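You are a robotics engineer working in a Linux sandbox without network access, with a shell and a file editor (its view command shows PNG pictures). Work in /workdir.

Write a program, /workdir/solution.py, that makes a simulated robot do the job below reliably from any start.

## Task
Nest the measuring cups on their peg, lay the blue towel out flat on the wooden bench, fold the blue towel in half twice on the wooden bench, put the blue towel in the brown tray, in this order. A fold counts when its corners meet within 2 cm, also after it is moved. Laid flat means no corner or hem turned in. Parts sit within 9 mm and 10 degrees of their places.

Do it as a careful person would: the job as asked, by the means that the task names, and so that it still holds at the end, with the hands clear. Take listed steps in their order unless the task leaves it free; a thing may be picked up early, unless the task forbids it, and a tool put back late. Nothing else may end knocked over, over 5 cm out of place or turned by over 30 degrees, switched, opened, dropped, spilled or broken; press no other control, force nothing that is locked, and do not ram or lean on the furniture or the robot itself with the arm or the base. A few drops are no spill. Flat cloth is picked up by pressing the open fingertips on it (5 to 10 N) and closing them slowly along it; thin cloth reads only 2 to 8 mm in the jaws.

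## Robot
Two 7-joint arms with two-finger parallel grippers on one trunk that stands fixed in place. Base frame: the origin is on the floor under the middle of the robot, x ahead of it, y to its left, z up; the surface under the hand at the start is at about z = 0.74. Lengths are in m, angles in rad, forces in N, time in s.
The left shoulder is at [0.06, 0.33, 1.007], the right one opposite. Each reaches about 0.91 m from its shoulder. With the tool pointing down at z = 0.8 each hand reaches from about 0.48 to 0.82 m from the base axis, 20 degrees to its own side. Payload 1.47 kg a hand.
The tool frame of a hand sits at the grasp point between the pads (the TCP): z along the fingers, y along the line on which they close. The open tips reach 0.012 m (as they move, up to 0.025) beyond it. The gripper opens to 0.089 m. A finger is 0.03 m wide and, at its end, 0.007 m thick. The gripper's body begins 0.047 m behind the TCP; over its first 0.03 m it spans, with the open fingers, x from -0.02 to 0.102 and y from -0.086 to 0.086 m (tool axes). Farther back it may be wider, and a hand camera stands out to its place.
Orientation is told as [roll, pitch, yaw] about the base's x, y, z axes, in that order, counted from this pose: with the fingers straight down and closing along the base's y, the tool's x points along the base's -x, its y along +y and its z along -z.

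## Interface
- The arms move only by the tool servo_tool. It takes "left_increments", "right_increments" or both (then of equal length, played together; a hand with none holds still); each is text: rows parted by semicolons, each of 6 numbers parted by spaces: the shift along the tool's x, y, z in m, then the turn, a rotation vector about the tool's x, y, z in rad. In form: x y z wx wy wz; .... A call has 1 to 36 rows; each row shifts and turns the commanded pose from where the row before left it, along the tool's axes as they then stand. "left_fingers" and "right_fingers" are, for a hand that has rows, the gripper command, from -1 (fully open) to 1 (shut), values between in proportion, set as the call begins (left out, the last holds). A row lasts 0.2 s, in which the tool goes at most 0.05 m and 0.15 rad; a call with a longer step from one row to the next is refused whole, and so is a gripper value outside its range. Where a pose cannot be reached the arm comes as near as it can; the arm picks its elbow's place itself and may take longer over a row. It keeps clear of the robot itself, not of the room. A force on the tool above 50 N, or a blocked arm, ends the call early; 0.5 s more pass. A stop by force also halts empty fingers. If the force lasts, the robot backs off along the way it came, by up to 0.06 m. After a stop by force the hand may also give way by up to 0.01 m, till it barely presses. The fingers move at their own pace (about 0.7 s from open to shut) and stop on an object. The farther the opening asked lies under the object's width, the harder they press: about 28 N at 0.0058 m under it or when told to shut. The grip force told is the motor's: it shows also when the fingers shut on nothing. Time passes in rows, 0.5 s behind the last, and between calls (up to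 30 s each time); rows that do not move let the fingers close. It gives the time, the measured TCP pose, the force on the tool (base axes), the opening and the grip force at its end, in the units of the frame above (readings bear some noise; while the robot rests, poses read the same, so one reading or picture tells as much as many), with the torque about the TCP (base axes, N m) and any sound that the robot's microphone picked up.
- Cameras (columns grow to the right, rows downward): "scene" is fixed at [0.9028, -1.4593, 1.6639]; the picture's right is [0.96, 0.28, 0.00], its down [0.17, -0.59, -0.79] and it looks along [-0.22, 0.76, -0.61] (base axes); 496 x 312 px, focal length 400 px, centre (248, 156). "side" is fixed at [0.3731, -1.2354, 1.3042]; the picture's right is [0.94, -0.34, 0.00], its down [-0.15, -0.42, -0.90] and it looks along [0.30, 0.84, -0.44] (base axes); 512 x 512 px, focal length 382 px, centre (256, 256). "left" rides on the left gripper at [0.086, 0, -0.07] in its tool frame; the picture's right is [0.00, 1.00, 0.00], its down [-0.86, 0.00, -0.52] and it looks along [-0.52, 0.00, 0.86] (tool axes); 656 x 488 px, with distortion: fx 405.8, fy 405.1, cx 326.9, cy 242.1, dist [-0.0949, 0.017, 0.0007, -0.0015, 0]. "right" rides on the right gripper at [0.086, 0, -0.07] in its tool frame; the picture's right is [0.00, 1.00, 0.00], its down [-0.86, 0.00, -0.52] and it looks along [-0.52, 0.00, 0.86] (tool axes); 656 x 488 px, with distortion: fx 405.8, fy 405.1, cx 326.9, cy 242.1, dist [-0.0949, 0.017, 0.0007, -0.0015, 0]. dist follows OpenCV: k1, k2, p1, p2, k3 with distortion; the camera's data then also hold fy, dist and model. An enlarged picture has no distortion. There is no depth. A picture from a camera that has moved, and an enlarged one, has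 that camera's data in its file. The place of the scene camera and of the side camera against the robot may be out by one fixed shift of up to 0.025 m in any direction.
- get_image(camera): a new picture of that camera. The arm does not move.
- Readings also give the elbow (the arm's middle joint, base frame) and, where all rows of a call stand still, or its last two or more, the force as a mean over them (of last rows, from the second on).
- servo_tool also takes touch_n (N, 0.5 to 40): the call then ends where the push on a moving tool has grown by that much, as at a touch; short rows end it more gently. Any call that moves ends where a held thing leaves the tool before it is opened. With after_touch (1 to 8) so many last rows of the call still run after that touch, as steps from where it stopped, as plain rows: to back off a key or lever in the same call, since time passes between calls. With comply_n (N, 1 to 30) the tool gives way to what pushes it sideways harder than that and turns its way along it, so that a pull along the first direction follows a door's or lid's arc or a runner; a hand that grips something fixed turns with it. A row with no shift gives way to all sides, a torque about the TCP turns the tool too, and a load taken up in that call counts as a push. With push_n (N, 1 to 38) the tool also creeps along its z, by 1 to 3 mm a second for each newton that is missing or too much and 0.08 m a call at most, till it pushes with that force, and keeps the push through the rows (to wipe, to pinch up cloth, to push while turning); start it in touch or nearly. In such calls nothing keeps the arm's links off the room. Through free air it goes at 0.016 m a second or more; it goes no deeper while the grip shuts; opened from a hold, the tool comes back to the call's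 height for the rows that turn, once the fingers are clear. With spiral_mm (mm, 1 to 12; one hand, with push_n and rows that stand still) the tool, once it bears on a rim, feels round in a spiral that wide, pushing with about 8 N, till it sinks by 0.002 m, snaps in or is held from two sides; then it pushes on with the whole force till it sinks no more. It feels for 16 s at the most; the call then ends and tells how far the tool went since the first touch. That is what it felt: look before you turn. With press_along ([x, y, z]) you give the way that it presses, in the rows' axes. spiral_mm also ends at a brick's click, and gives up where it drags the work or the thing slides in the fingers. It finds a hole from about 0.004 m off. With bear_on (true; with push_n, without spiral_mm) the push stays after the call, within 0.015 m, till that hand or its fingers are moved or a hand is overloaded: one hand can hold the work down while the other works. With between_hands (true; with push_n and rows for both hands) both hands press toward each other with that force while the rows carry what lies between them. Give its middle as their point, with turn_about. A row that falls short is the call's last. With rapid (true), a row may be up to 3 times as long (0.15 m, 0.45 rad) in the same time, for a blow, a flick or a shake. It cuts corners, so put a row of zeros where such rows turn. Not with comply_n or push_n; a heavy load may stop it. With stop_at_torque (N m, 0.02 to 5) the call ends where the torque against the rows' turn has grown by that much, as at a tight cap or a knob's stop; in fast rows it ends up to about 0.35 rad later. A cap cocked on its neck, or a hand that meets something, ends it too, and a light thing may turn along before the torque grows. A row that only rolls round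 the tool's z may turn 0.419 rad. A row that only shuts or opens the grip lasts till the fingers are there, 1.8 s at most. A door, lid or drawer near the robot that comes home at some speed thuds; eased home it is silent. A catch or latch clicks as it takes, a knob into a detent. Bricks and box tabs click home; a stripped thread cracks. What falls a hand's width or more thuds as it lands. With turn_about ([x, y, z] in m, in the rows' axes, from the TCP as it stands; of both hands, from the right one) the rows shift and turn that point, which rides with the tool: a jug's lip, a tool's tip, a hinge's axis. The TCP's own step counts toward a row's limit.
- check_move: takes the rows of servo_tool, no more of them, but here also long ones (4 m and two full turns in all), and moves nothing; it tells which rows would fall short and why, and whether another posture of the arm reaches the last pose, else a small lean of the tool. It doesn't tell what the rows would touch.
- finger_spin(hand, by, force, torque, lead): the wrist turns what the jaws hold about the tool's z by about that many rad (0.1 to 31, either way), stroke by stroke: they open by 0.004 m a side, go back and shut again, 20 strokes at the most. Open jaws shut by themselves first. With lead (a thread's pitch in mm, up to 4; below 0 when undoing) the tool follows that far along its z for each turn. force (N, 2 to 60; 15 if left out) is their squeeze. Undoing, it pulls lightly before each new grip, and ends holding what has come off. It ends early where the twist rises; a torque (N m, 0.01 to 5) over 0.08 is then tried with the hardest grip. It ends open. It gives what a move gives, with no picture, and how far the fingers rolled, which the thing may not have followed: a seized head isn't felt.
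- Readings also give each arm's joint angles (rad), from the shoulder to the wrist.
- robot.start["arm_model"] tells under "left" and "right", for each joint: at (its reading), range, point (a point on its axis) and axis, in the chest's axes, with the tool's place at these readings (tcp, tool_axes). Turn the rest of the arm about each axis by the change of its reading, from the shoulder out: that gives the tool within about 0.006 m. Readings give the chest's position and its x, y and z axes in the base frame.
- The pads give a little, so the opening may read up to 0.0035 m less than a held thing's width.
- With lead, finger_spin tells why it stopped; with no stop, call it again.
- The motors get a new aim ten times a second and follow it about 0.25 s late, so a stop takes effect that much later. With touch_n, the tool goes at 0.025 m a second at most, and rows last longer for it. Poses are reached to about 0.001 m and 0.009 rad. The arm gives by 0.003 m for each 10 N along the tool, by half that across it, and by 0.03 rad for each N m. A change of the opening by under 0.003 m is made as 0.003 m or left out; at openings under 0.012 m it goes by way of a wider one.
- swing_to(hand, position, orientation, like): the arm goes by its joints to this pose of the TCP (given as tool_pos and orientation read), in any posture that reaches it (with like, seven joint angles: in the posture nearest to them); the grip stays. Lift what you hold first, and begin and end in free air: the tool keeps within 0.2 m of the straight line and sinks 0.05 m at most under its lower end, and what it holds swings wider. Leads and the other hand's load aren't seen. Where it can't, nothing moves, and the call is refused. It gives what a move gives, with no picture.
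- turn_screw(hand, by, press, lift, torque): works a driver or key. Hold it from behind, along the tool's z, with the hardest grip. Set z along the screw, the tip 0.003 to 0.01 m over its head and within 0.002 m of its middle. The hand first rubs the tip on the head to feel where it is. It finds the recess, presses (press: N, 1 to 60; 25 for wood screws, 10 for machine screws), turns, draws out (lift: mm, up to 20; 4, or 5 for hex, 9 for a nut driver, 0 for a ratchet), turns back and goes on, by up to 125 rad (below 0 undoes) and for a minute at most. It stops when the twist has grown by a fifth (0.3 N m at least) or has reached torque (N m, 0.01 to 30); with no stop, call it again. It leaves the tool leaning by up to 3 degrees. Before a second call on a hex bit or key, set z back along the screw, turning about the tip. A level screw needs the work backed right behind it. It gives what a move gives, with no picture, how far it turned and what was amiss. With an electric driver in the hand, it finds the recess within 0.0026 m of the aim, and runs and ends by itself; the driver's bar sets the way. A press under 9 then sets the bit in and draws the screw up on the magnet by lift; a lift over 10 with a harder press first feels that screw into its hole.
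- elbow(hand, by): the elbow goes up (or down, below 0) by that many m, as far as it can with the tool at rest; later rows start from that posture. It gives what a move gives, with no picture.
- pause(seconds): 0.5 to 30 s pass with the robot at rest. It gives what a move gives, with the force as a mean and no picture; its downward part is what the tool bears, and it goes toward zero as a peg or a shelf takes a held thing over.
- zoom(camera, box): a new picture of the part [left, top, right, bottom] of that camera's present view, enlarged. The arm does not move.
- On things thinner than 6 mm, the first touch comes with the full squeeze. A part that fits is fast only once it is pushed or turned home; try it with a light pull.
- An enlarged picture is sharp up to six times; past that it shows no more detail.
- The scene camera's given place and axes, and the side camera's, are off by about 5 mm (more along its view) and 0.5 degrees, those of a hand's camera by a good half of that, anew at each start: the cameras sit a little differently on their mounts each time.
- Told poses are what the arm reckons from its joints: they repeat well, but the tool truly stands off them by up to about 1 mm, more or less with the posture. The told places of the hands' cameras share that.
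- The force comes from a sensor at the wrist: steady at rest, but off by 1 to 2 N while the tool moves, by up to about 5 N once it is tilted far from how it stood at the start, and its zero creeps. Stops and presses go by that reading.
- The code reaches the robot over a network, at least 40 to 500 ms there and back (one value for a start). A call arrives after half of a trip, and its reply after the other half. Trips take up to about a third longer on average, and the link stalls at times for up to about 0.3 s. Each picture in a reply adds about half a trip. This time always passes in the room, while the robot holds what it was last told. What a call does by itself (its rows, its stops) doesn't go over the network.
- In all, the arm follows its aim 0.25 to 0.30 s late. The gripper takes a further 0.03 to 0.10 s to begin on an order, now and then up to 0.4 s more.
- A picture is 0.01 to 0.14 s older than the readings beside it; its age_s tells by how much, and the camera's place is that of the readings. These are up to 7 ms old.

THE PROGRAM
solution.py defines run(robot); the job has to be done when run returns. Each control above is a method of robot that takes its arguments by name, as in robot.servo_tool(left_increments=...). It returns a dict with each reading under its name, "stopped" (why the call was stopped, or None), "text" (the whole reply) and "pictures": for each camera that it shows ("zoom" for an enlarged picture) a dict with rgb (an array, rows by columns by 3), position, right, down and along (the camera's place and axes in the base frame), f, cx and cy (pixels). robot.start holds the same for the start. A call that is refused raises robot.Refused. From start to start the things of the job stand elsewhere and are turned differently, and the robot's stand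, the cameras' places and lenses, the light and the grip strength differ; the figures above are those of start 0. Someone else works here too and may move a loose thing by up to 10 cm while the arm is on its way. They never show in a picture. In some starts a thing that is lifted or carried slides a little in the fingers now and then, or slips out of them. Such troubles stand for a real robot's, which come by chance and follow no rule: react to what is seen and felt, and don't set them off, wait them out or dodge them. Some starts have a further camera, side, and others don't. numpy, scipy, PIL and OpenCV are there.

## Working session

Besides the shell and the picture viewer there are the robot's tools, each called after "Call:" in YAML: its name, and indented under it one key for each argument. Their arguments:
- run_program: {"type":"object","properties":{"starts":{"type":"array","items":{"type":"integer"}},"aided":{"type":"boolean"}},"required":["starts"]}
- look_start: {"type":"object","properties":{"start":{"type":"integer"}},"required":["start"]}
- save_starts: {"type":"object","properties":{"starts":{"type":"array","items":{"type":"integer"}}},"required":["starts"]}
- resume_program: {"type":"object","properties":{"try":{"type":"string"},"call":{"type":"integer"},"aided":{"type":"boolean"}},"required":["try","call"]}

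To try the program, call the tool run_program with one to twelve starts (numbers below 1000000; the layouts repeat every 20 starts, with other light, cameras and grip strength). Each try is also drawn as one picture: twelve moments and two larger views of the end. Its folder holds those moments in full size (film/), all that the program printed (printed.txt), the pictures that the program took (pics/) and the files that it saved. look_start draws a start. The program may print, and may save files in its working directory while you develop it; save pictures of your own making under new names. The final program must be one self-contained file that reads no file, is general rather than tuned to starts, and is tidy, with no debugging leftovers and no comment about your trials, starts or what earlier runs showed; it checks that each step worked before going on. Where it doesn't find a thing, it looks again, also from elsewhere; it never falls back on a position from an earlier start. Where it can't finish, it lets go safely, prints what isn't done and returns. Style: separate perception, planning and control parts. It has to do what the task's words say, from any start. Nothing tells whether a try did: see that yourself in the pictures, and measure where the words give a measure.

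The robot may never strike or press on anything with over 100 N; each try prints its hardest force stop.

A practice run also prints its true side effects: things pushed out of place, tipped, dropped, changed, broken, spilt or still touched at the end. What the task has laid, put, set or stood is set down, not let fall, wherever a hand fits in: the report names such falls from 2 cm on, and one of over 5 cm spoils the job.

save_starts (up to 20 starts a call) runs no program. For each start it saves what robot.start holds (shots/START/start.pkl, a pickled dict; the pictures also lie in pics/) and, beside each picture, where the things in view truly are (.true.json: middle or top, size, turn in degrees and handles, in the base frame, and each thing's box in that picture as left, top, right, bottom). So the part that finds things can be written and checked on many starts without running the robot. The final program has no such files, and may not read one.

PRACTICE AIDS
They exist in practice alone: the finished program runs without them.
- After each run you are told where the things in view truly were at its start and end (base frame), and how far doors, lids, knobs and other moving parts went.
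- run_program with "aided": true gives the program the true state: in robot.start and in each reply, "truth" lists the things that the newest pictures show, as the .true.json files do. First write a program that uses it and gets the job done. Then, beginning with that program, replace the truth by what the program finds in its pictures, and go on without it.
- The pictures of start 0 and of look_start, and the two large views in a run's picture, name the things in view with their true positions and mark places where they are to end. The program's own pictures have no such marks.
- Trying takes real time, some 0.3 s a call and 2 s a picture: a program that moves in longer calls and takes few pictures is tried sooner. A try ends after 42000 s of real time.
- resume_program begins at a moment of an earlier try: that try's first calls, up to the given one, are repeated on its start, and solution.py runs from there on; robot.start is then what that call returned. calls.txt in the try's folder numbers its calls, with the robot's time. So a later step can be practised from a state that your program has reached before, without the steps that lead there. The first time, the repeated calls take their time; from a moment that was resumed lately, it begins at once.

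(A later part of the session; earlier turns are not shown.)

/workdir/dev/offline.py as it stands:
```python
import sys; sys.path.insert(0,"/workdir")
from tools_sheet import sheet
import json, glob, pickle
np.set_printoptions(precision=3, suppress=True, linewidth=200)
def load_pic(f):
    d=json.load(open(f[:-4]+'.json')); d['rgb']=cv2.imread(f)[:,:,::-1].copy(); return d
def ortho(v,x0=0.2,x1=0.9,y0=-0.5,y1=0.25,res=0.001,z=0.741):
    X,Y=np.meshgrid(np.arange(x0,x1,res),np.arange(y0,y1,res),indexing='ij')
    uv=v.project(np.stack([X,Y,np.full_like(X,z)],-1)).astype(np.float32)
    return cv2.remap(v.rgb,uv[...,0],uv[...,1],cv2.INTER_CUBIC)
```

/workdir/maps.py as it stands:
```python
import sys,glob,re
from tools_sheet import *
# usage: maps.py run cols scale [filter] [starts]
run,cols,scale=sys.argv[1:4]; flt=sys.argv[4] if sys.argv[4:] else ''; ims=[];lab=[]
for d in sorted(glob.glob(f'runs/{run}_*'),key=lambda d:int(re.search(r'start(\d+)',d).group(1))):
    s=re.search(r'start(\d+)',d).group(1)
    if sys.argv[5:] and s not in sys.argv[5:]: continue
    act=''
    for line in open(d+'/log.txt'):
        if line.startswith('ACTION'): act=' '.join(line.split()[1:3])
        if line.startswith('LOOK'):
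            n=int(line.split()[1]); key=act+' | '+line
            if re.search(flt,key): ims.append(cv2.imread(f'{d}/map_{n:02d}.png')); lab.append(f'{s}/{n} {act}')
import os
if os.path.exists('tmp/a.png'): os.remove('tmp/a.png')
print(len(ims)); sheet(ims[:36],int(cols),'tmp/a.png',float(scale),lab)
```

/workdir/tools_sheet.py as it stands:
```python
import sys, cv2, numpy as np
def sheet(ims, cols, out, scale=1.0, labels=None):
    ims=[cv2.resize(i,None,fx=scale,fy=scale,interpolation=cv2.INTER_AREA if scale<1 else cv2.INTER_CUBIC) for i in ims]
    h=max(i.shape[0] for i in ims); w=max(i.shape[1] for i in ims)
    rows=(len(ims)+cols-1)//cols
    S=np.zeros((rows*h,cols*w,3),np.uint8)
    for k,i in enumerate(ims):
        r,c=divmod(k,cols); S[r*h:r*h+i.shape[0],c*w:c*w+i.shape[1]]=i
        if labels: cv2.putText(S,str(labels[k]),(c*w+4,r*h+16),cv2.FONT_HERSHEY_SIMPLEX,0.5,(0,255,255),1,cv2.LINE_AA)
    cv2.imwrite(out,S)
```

View /workdir/tmp/a.png

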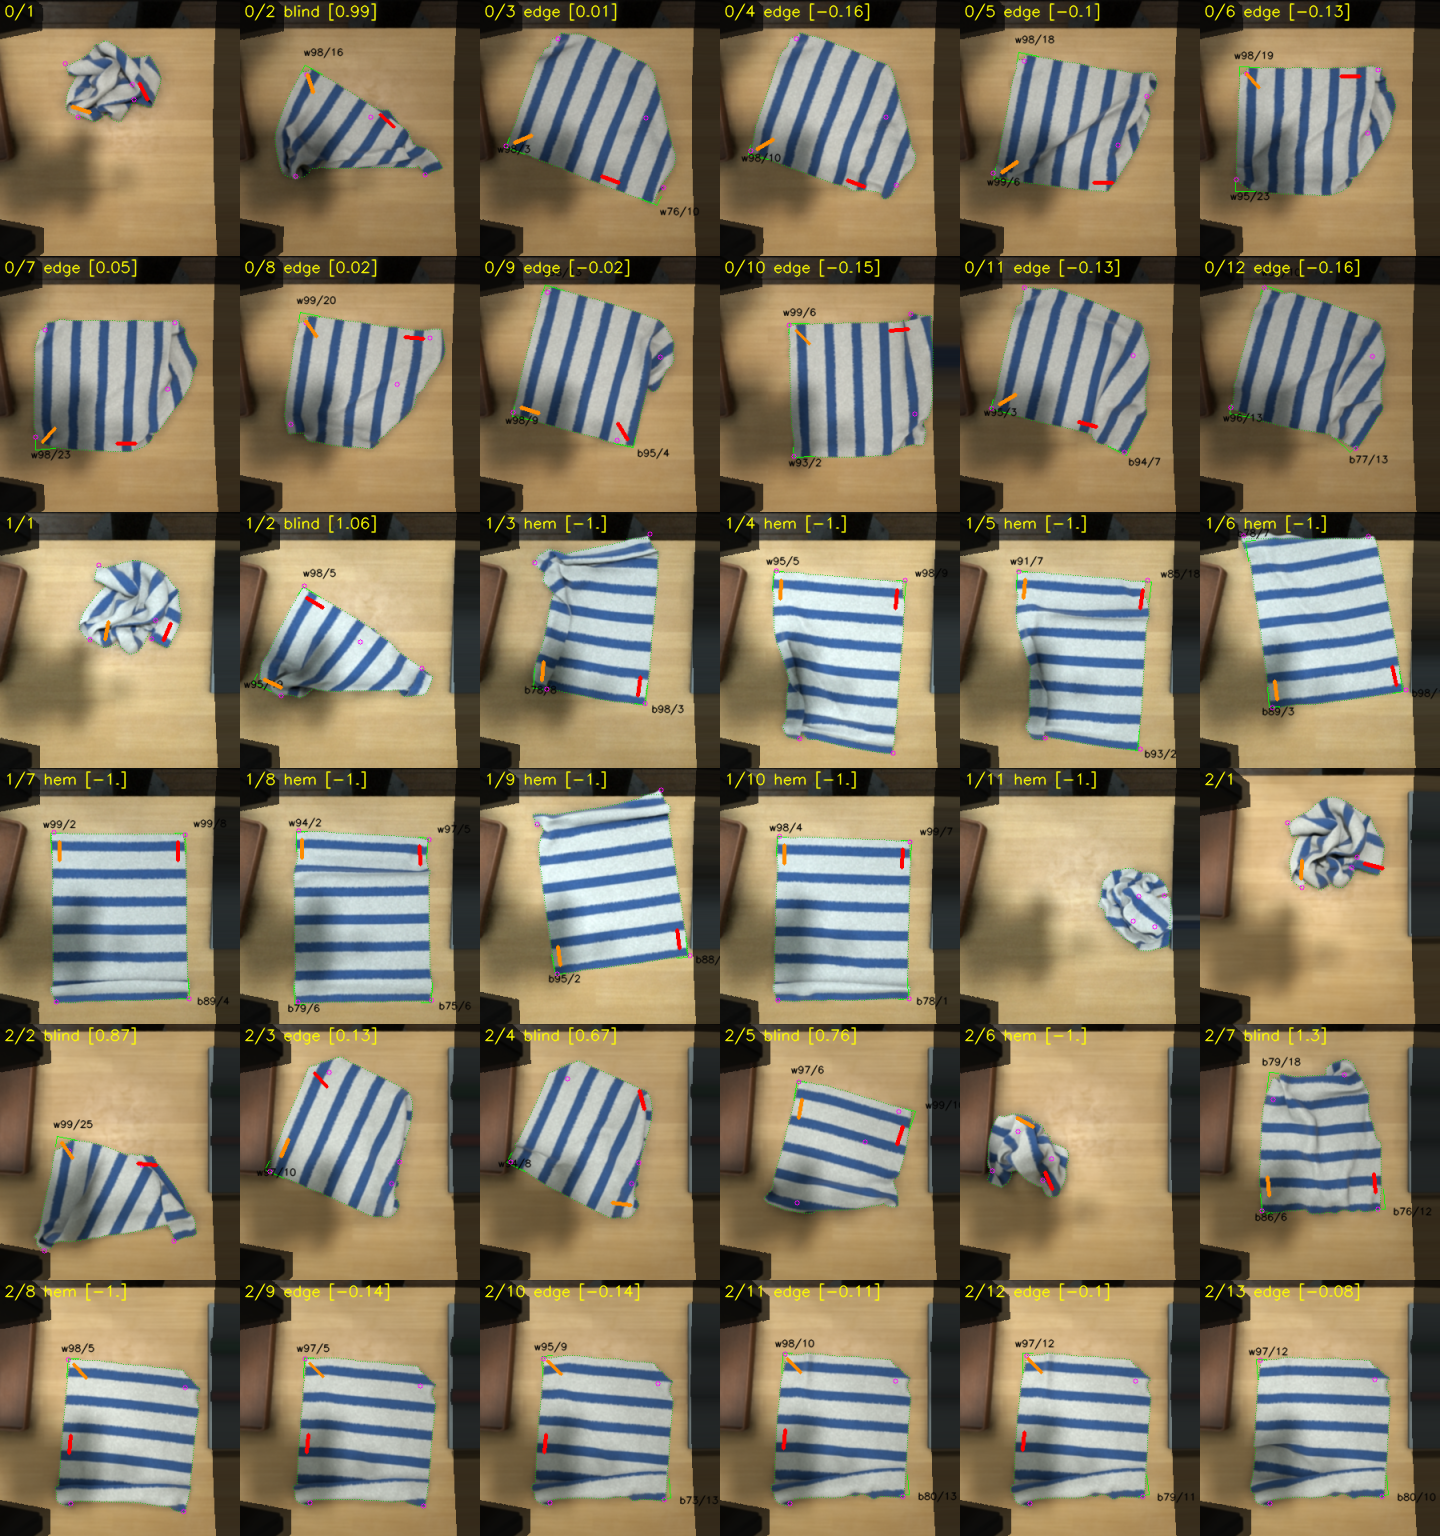

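```bash
cd /workdir && python3 maps.py 032 6 0.8 '' 4 7 && cp tmp/a.png tmp/b.png; python3 maps.py 032 6 0.8 '' 8 13 
```

```text
31
32
```

View /workdir/tmp/b.png

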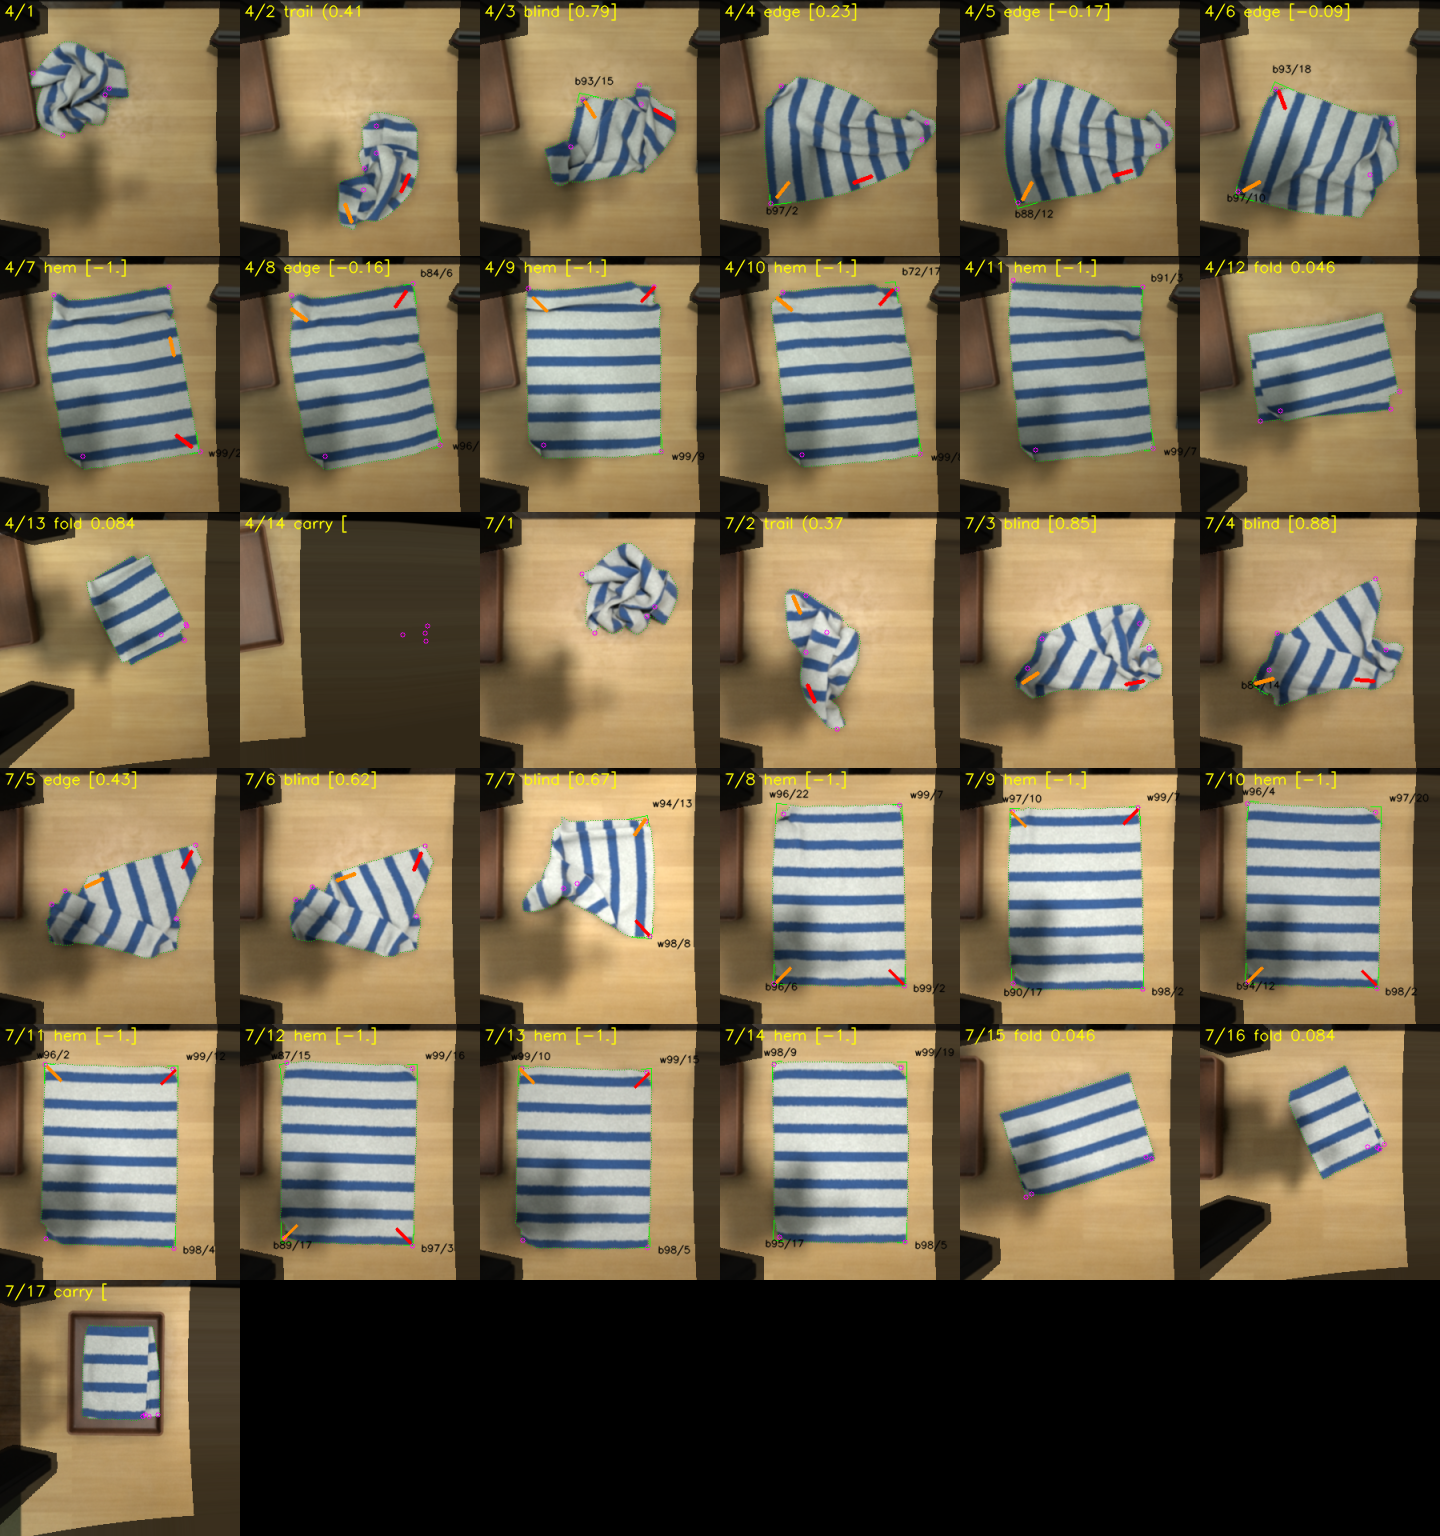

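View /workdir/tmp/a.png

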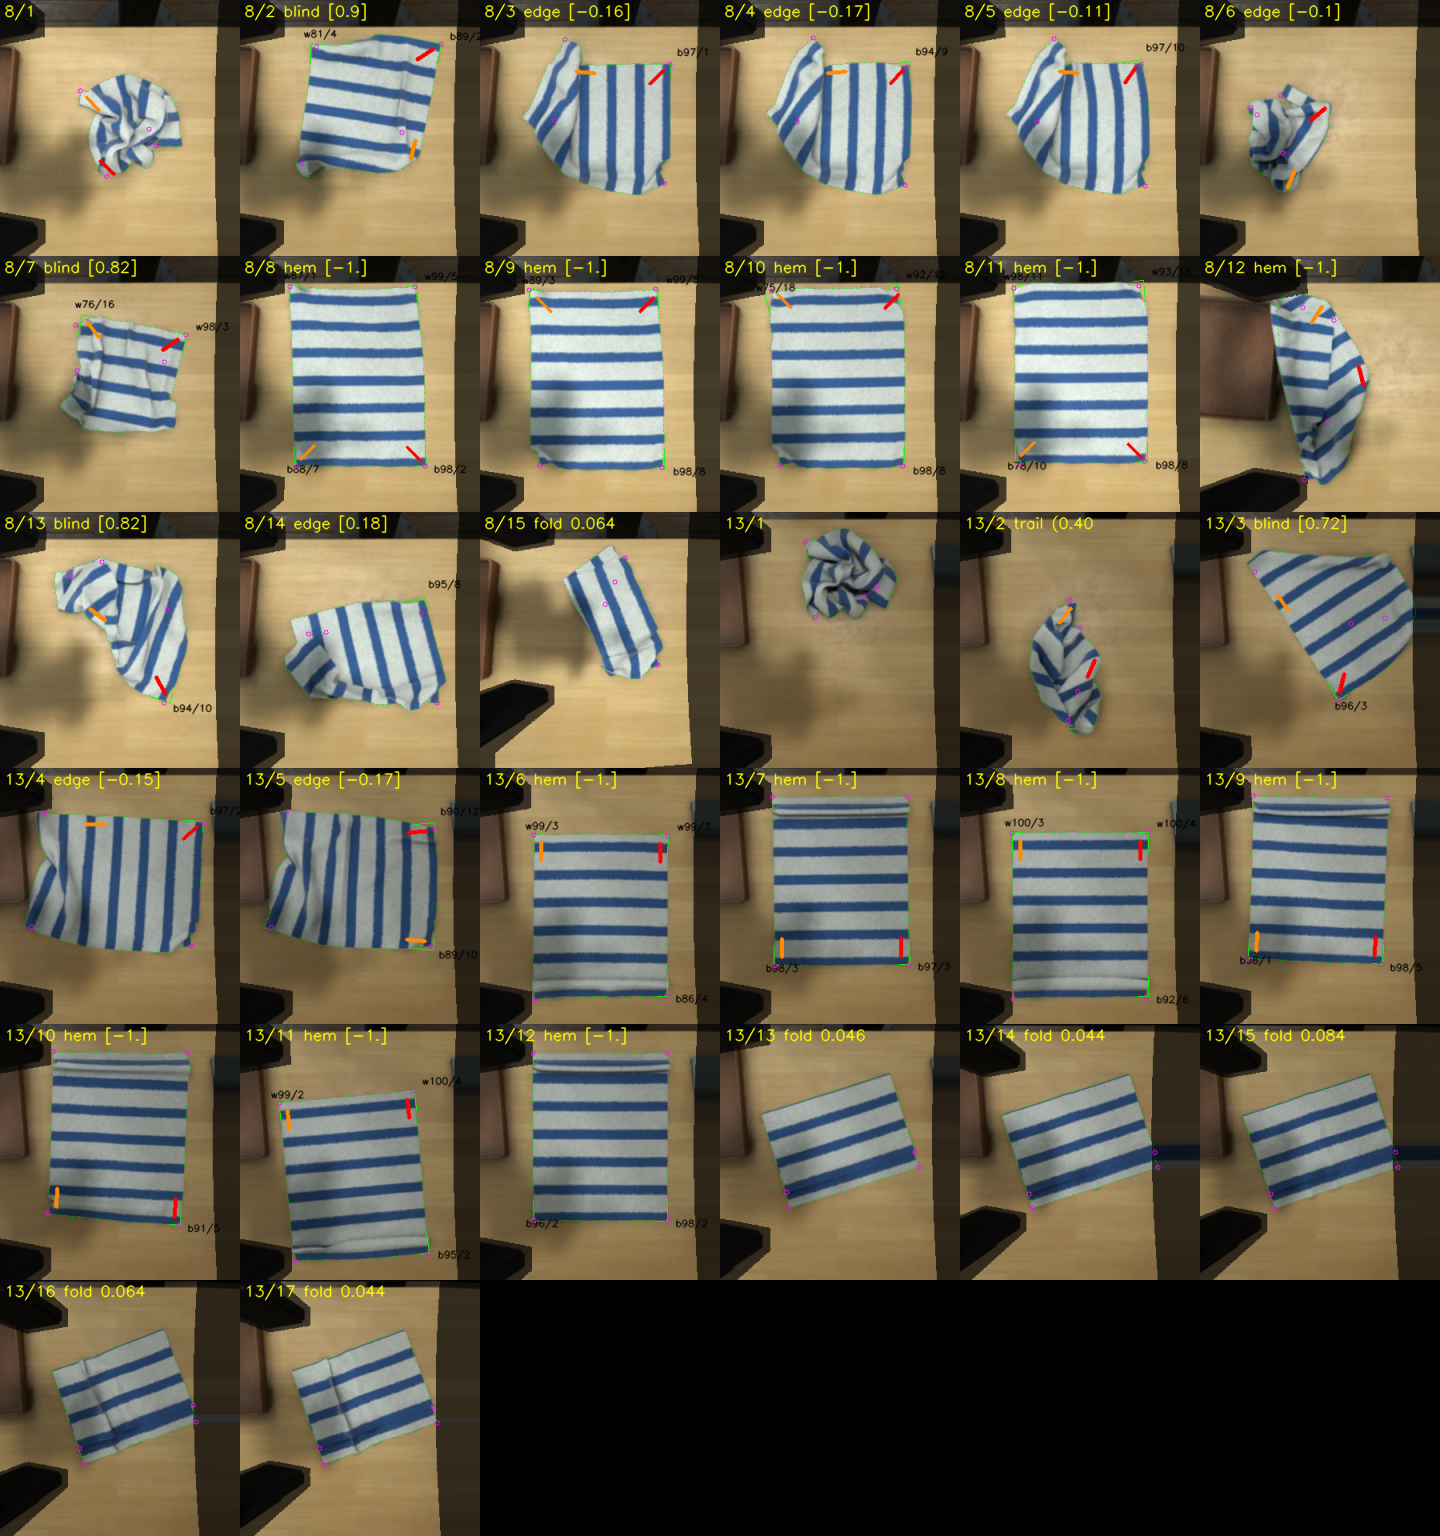

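```bash
cd /workdir && cat dev/zoommap.py; sed -n '/^LOOK 6 /,/^LOOK 7 /p' runs/032_start13/log.txt | cut -c1-260; ls runs/032_start13/pics | sed -n '40,75p' | tr '\n' ' '
```

```text
# usage: zoommap.py cols half scale run_start:look[:x:y] ...   (enlarged plan views, no marks but the true corners)
import sys,os,re,ast,glob
os.chdir('/workdir/tmp'); exec(open('/workdir/solution.py').read()); exec(open('/workdir/dev/offline.py').read()); os.chdir('/workdir')
sys.path.insert(0,'/workdir'); from tools_sheet import sheet
def look_file(d,n):
    lines=open(f'runs/{d}/log.txt').read().split('\n'); k=0
    for l in lines:
        if 'get_image' in l: k+=1
        if l.startswith(f'LOOK {n} '): K=np.array(ast.literal_eval(l[l.rindex('[['):])); break
    return sorted(f for f in glob.glob(f'runs/{d}/pics/*.png') if not os.path.basename(f).startswith('000'))[k-1],K
if __name__=='__main__':
    cols,half,px=int(sys.argv[1]),float(sys.argv[2]),int(sys.argv[3]); ims=[];lab=[]
    for a in sys.argv[4:]:
        d,n,*c=a.split(':'); f,K=look_file(d.replace('s','_start'),int(n)); p=load_pic(f); cam=Camera(p,told_pose(p))
        c=np.array(c,float) if len(c)==2 else K[[int(k) for k in c[0]],:2].mean(0) if c else K[:,:2].mean(0)
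        g=Grid(2*half/px,c-half,c+half); im=sample(p['rgb'],cam.project(np.dstack([g.xy,np.full(g.xy.shape[:2],CLOTH_Z)])))[:px,:px,::-1].copy()
        for k,q in enumerate(K): cv2.circle(im,tuple(np.round(g.cells(q)).astype(int)),4,(255,0,255),1); cv2.putText(im,'%d:%d'%(k,round((q[2]-.741)*1000)),tuple(np.round(g.cells(q)).astype(int)+[6,-4]),0,0.4,(0,0,255),1)
        ims.append(im); lab.append(a)
    sheet(ims,cols,'tmp/a.png',1.0,lab)
LOOK 6 call 180 t=346 held [] area 0.909 open 0.9 [('0.99', 'white gap3 true#0 err [ 0. -3.] z0.741'), ('0.99', 'white gap3 true#3 err [-3.  2.] z0.741'), ('0.86', 'blue gap4 true#2 err [-1.  4.] z0.741')] [[0.366, -0.266, 0.741], [0.779, -0.265, 0.741], [0.77
  QUAD sides [0.405 0.338 0.412 0.338] gaps [5. 5. 6. 3.] len [406 406 406 406 408 408 408 410 408 410] wid [342 336 338 337 338 338 338 338 338 336]
  CORNERS [[4, 3, 0], [-5, 4, 0], [-1, 6, 0], [5, 1, 0]] near [0, 3]
RESULT flat False look 6 t 213.00000000000003
ACTION hem [-1.] best -1.00 ['(0.41 0.05) #3@44', '(0.41 -0.25) #0@45'] faces [1, 1] took 0.1
#181 t=350.2 w=3 servo[12] right_fi=-0.04 left_fin=-0.04 l [0.41  0.05  0.875] [ 0.   -0.    1.57] F[ 0.1 -0.1 -0.1] op0.0456/0 q[ 0.6  0.1  0.   2.3 -0.   0.8 -0.9] | r [ 0.408 -0.249  0.876] [-0.   -0.   -1.57] F[ 0.3 -0.1  0.2] op0.0461/0 q[-0.1 -0.3  0.3  
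#182 t=352.6 w=2 servo[5]  l [0.409 0.048 0.773] [-0.    0.    1.56] F[ 0.1  0.1 -0.3] op0.0456/0 q[ 0.6  0.3  0.1  2.3 -0.   0.5 -0.9] | r [ 0.407 -0.248  0.773] [-0.   -0.   -1.57] F[ 0.1 -0.2  0.3] op0.0461/0 q[-0.1  0.   0.3  2.7 -0.   0.4 -1.3]  
#183 t=354.0 w=3 servo[4] push_n=7 left_fin=-0.04 right_fi=-0.04 l [0.411 0.048 0.765] [-0.    0.    1.56] F[-1.5  1.5  9.7] op0.0464/2 q[ 0.6  0.3  0.1  2.3 -0.   0.5 -0.9] | r [ 0.407 -0.248  0.765] [-0.    0.   -1.57] F[-1.6 -0.2  7.2] op0.0464/1 q[-0.1  0.
#184 t=360.2 w=26 servo[4] push_n=7 left_fin=1.0 right_fi=1.0 l [0.41  0.047 0.767] [-0.    0.    1.57] F[-0.4 -0.3  6.9] op0.0027/6 q[ 0.6  0.3  0.1  2.3 -0.   0.5 -0.9] | r [ 0.408 -0.248  0.766] [ 0.   -0.   -1.57] F[-0.4 -0.6  7. ] op0.0032/7 q[-0.1  0.1  
#185 t=361.0 w=3 servo[1]  l [0.409 0.048 0.774] [ 0.   -0.    1.57] F[0.  0.2 0. ] op0.0027/7 q[ 0.6  0.3  0.1  2.3 -0.   0.5 -0.9] | r [ 0.407 -0.248  0.775] [ 0.   -0.   -1.57] F[ 0.  -0.1  0.3] op0.0032/6 q[-0.1  0.   0.3  2.7 -0.   0.4 -1.3]  
  PINCH {'left': 0.0027, 'right': 0.0032}
#186 t=364.6 w=16 servo[13]  l [0.542 0.035 1.284] [-0.3   0.18  1.55] F[ 0.5  0.1 -0.2] op0.0027/6 q[ 0.5  0.3  0.1  0.8 -0.   1.7 -1. ] | r [ 0.548 -0.233  1.285] [ 0.14  0.03 -1.56] F[0.3 0.2 0.4] op0.0032/6 q[ 0.   0.3  0.3  0.7 -0.1  2.  -1.3]  
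#187 t=366.4 w=9 servo[7] touch_n=3 l [0.542 0.055 1.285] [-0.3   0.18  1.55] F[ 0.3 -1.7 -0.4] op0.0027/7 q[ 0.5  0.2  0.1  0.9  0.   1.6 -1. ] | r [ 0.548 -0.253  1.285] [ 0.14  0.03 -1.56] F[0.1 1.7 0.6] op0.0032/6 q[-0.   0.3  0.3  0.8 -0.1  2.  -1.4] stop
  SPAN 0.302 of 0.331 [ 0.3 -1.7 -0.4] [0.1 1.7 0.6]
#188 get_image scene
   TOWEL open 0.04 top 1.278 [[0.545, -0.269, 1.242], [0.556, -0.262, 0.861], [0.552, 0.066, 0.861], [0.548, 0.066, 1.238]] {}
#189 t=370.5 w=19 servo[9] rapid=True l [0.542 0.055 1.285] [-0.3   0.18  1.55] F[ 0.  -1.5 -0.2] op0.0027/7 q[ 0.4  0.2  0.1  0.9 -0.   1.6 -1. ] | r [ 0.547 -0.253  1.285] [ 0.14  0.03 -1.56] F[0.1 1.9 0. ] op0.0032/7 q[-0.   0.3  0.3  0.8 -0.1  2.  -1.4]  
  SHAKEN
#190 get_image scene
   TOWEL open 0.04 top 1.278 [[0.545, -0.269, 1.243], [0.564, -0.263, 0.862], [0.551, 0.066, 0.861], [0.547, 0.066, 1.238]] {}
#191 t=376.7 w=34 servo[25]  l [0.345 0.049 0.798] [-0.    0.    1.58] F[ 0.  -0.5  0.2] op0.0027/7 q[ 0.6  0.1  0.2  2.5 -0.   0.6 -0.8] | r [ 0.345 -0.252  0.797] [ 0.   -0.   -1.56] F[-0.1  0.5  0.2] op0.0032/7 q[ 0.  -0.2  0.3  2.9  0.1  0.5 -1.4]  
#192 t=378.3 w=10 servo[4]  l [0.373 0.05  0.772] [0.   0.   1.58] F[ 0.1 -0.2  0.3] op0.0027/6 q[ 0.6  0.2  0.1  2.4 -0.1  0.5 -0.8] | r [ 0.374 -0.252  0.772] [ 0.   -0.   -1.56] F[-0.1  0.1  0.6] op0.0032/7 q[-0.  -0.   0.3  2.8  0.   0.4 -1.4]  
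#193 t=379.1 w=5 servo[1]  l [0.373 0.05  0.772] [0.   0.   1.58] F[ 0.1 -0.2  0.3] op0.0027/6 q[ 0.6  0.2  0.1  2.4 -0.1  0.5 -0.8] | r [ 0.373 -0.252  0.772] [ 0.   -0.   -1.56] F[-0.1  0.1  0.7] op0.0032/7 q[-0.  -0.   0.3  2.8  0.   0.4 -1.4]  
#194 t=380.1 w=7 servo[2] push_n=6 left_fin=1.0 right_fi=1.0 l [0.373 0.05  0.768] [0.   0.   1.58] F[-0.7  0.5  4.1] op0.0027/7 q[ 0.6  0.2  0.1  2.4 -0.1  0.5 -0.8] | r [ 0.373 -0.252  0.769] [ 0.   -0.   -1.56] F[0.2 0.3 1.7] op0.0032/6 q[-0.  -0.   0.3  2.
#195 t=381.3 w=9 servo[3] push_n=6 l [0.342 0.048 0.768] [-0.    0.    1.58] F[ 1.7 -0.1  5.1] op0.0027/7 q[ 0.6  0.2  0.2  2.5 -0.1  0.4 -0.7] | r [ 0.341 -0.252  0.768] [ 0.   -0.   -1.56] F[ 1.4 -0.3  4.6] op0.0032/6 q[-0.  -0.1  0.3  2.9  0.1  0.4 -1.4]  
#196 t=382.3 w=7 servo[2] push_n=6 left_fin=0.53 right_fi=0.53 l [0.332 0.049 0.767] [-0.    0.    1.58] F[1.4 0.  4.3] op0.0216/0 q[ 0.6  0.2  0.2  2.5 -0.1  0.4 -0.7] | r [ 0.332 -0.253  0.767] [ 0.01 -0.   -1.56] F[ 1.3 -0.1  4.3] op0.0207/0 q[ 0.  -0.2  0.
#197 t=383.3 w=6 servo[2] push_n=6 left_fin=0.17 right_fi=0.17 l [0.325 0.049 0.766] [-0.01  0.    1.58] F[ 1.6 -0.2  4.2] op0.0367/0 q[ 0.6  0.1  0.2  2.6 -0.1  0.4 -0.7] | r [ 0.325 -0.253  0.766] [ 0.   -0.   -1.56] F[ 1.6 -0.2  4.3] op0.0367/0 q[ 0.  -0.2 
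#198 t=384.6 w=7 servo[1] push_n=6 left_fin=-0.14 right_fi=-0.14 l [0.317 0.048 0.764] [-0.    0.    1.58] F[1.5 0.1 4.4] op0.0512/1 q[ 0.6  0.1  0.2  2.6 -0.1  0.4 -0.7] | r [ 0.317 -0.252  0.764] [ 0.    0.   -1.56] F[1.8 0.1 4.9] op0.0512/0 q[ 0.  -0.2  0.3
#199 t=385.8 w=5 servo[3]  l [0.316 0.05  0.897] [-0.    0.    1.58] F[0.1 0.  0.1] op0.0508/0 q[ 0.6 -0.2  0.2  2.5  0.1  0.9 -0.8] | r [ 0.315 -0.253  0.898] [ 0.   -0.   -1.56] F[ 0.4 -0.5  0.2] op0.0508/0 q[ 0.1 -0.7  0.2  2.8  0.2  1.  -1.4]  
#200 t=389.6 w=3 servo[12] right_fi=-1.0 left_fin=-1.0 l [0.359 0.4   1.079] [ 0.   -0.   -3.14] F[ 0.1  0.  -0.1] op0.0887/0 q[-0.  -0.6 -0.2  2.2 -0.1  1.5 -0.1] | r [ 0.526 -0.154  1.221] [-0.    0.37 -1.58] F[ 0.6  0.2 -0.2] op0.0887/0 q[ 0.1  0.1  0.1  1.
#201 get_image right
LOOK 7 call 201 t=390 held [] area 0.945 open 0.94 [('0.98', 'blue gap3 true#1 err [-2. -2.] z0.741'), ('0.97', 'blue gap3 true#2 err [-2.  4.] z0.741')] [[0.272, -0.27, 0.741], [0.694, -0.265, 0.741], [0.692, 0.069, 0.741], [0.271, 0.066, 0.741]]
044_left.png 049_left.json 049_left.png 052_left.json 052_left.png 054_left.json 054_left.png 061_left.json 061_left.png 064_left.json 064_left.png 068_left.json 068_left.png 073_left.json 073_left.png 075_left.json 075_left.png 078_left.json 078_left.png 085_left.json 085_left.png 087_left.json 087_left.png 090_left.json 090_left.png 095_left.json 095_left.png 098_left.json 098_left.png 100_left.json 100_left.png 107_left.json 107_left.png 110_right.json 110_right.png 128_right.json 
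```

```bash
cd /workdir && python3 dev/zoommap.py 4 0.07 360 032s13:6:1 032s13:6:2 032s13:7:0 032s13:7:3 032s13:9:0 032s13:9:3 032s13:11:1 032s13:11:2 032s1:7:1 032s1:7:2 032s6:8:0 032s6:8:3
```

```text
(no output)
```

View /workdir/tmp/a.png

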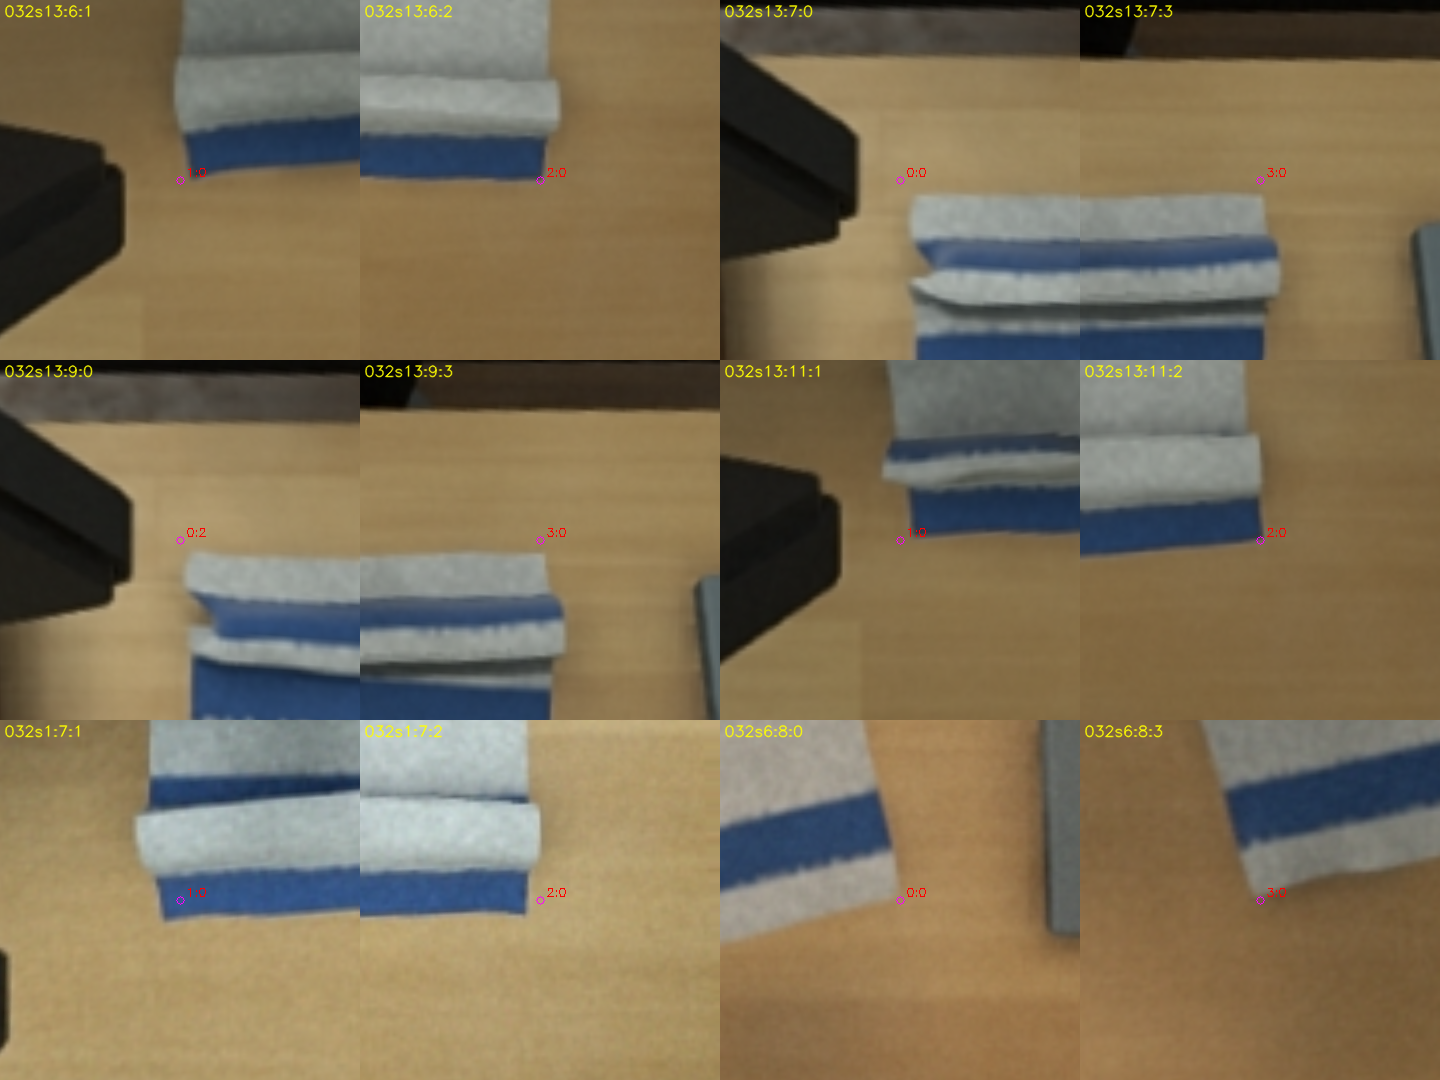

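```bash
cd /workdir && python3 dev/zoommap.py 6 0.05 250 032s9:11:1 032s9:12:1 032s9:13:1 032s9:11:3 032s9:12:3 032s9:13:3 032s15:10:1 032s15:11:1 032s15:13:1 032s15:14:1 032s15:10:3 032s15:13:3 032s4:7:3 032s4:11:3 032s4:7:2 032s4:9:2 032s4:11:2 032s5:14:3 032s1:7:3 032s1:8:3 032s1:10:3 032s8:8:3 032s8:10:3 032s8:9:1 032s7:8:0 032s7:9:0 032s7:9:1 032s7:10:1 032s7:13:1 032s7:14:3
```

```text
(no output)
```

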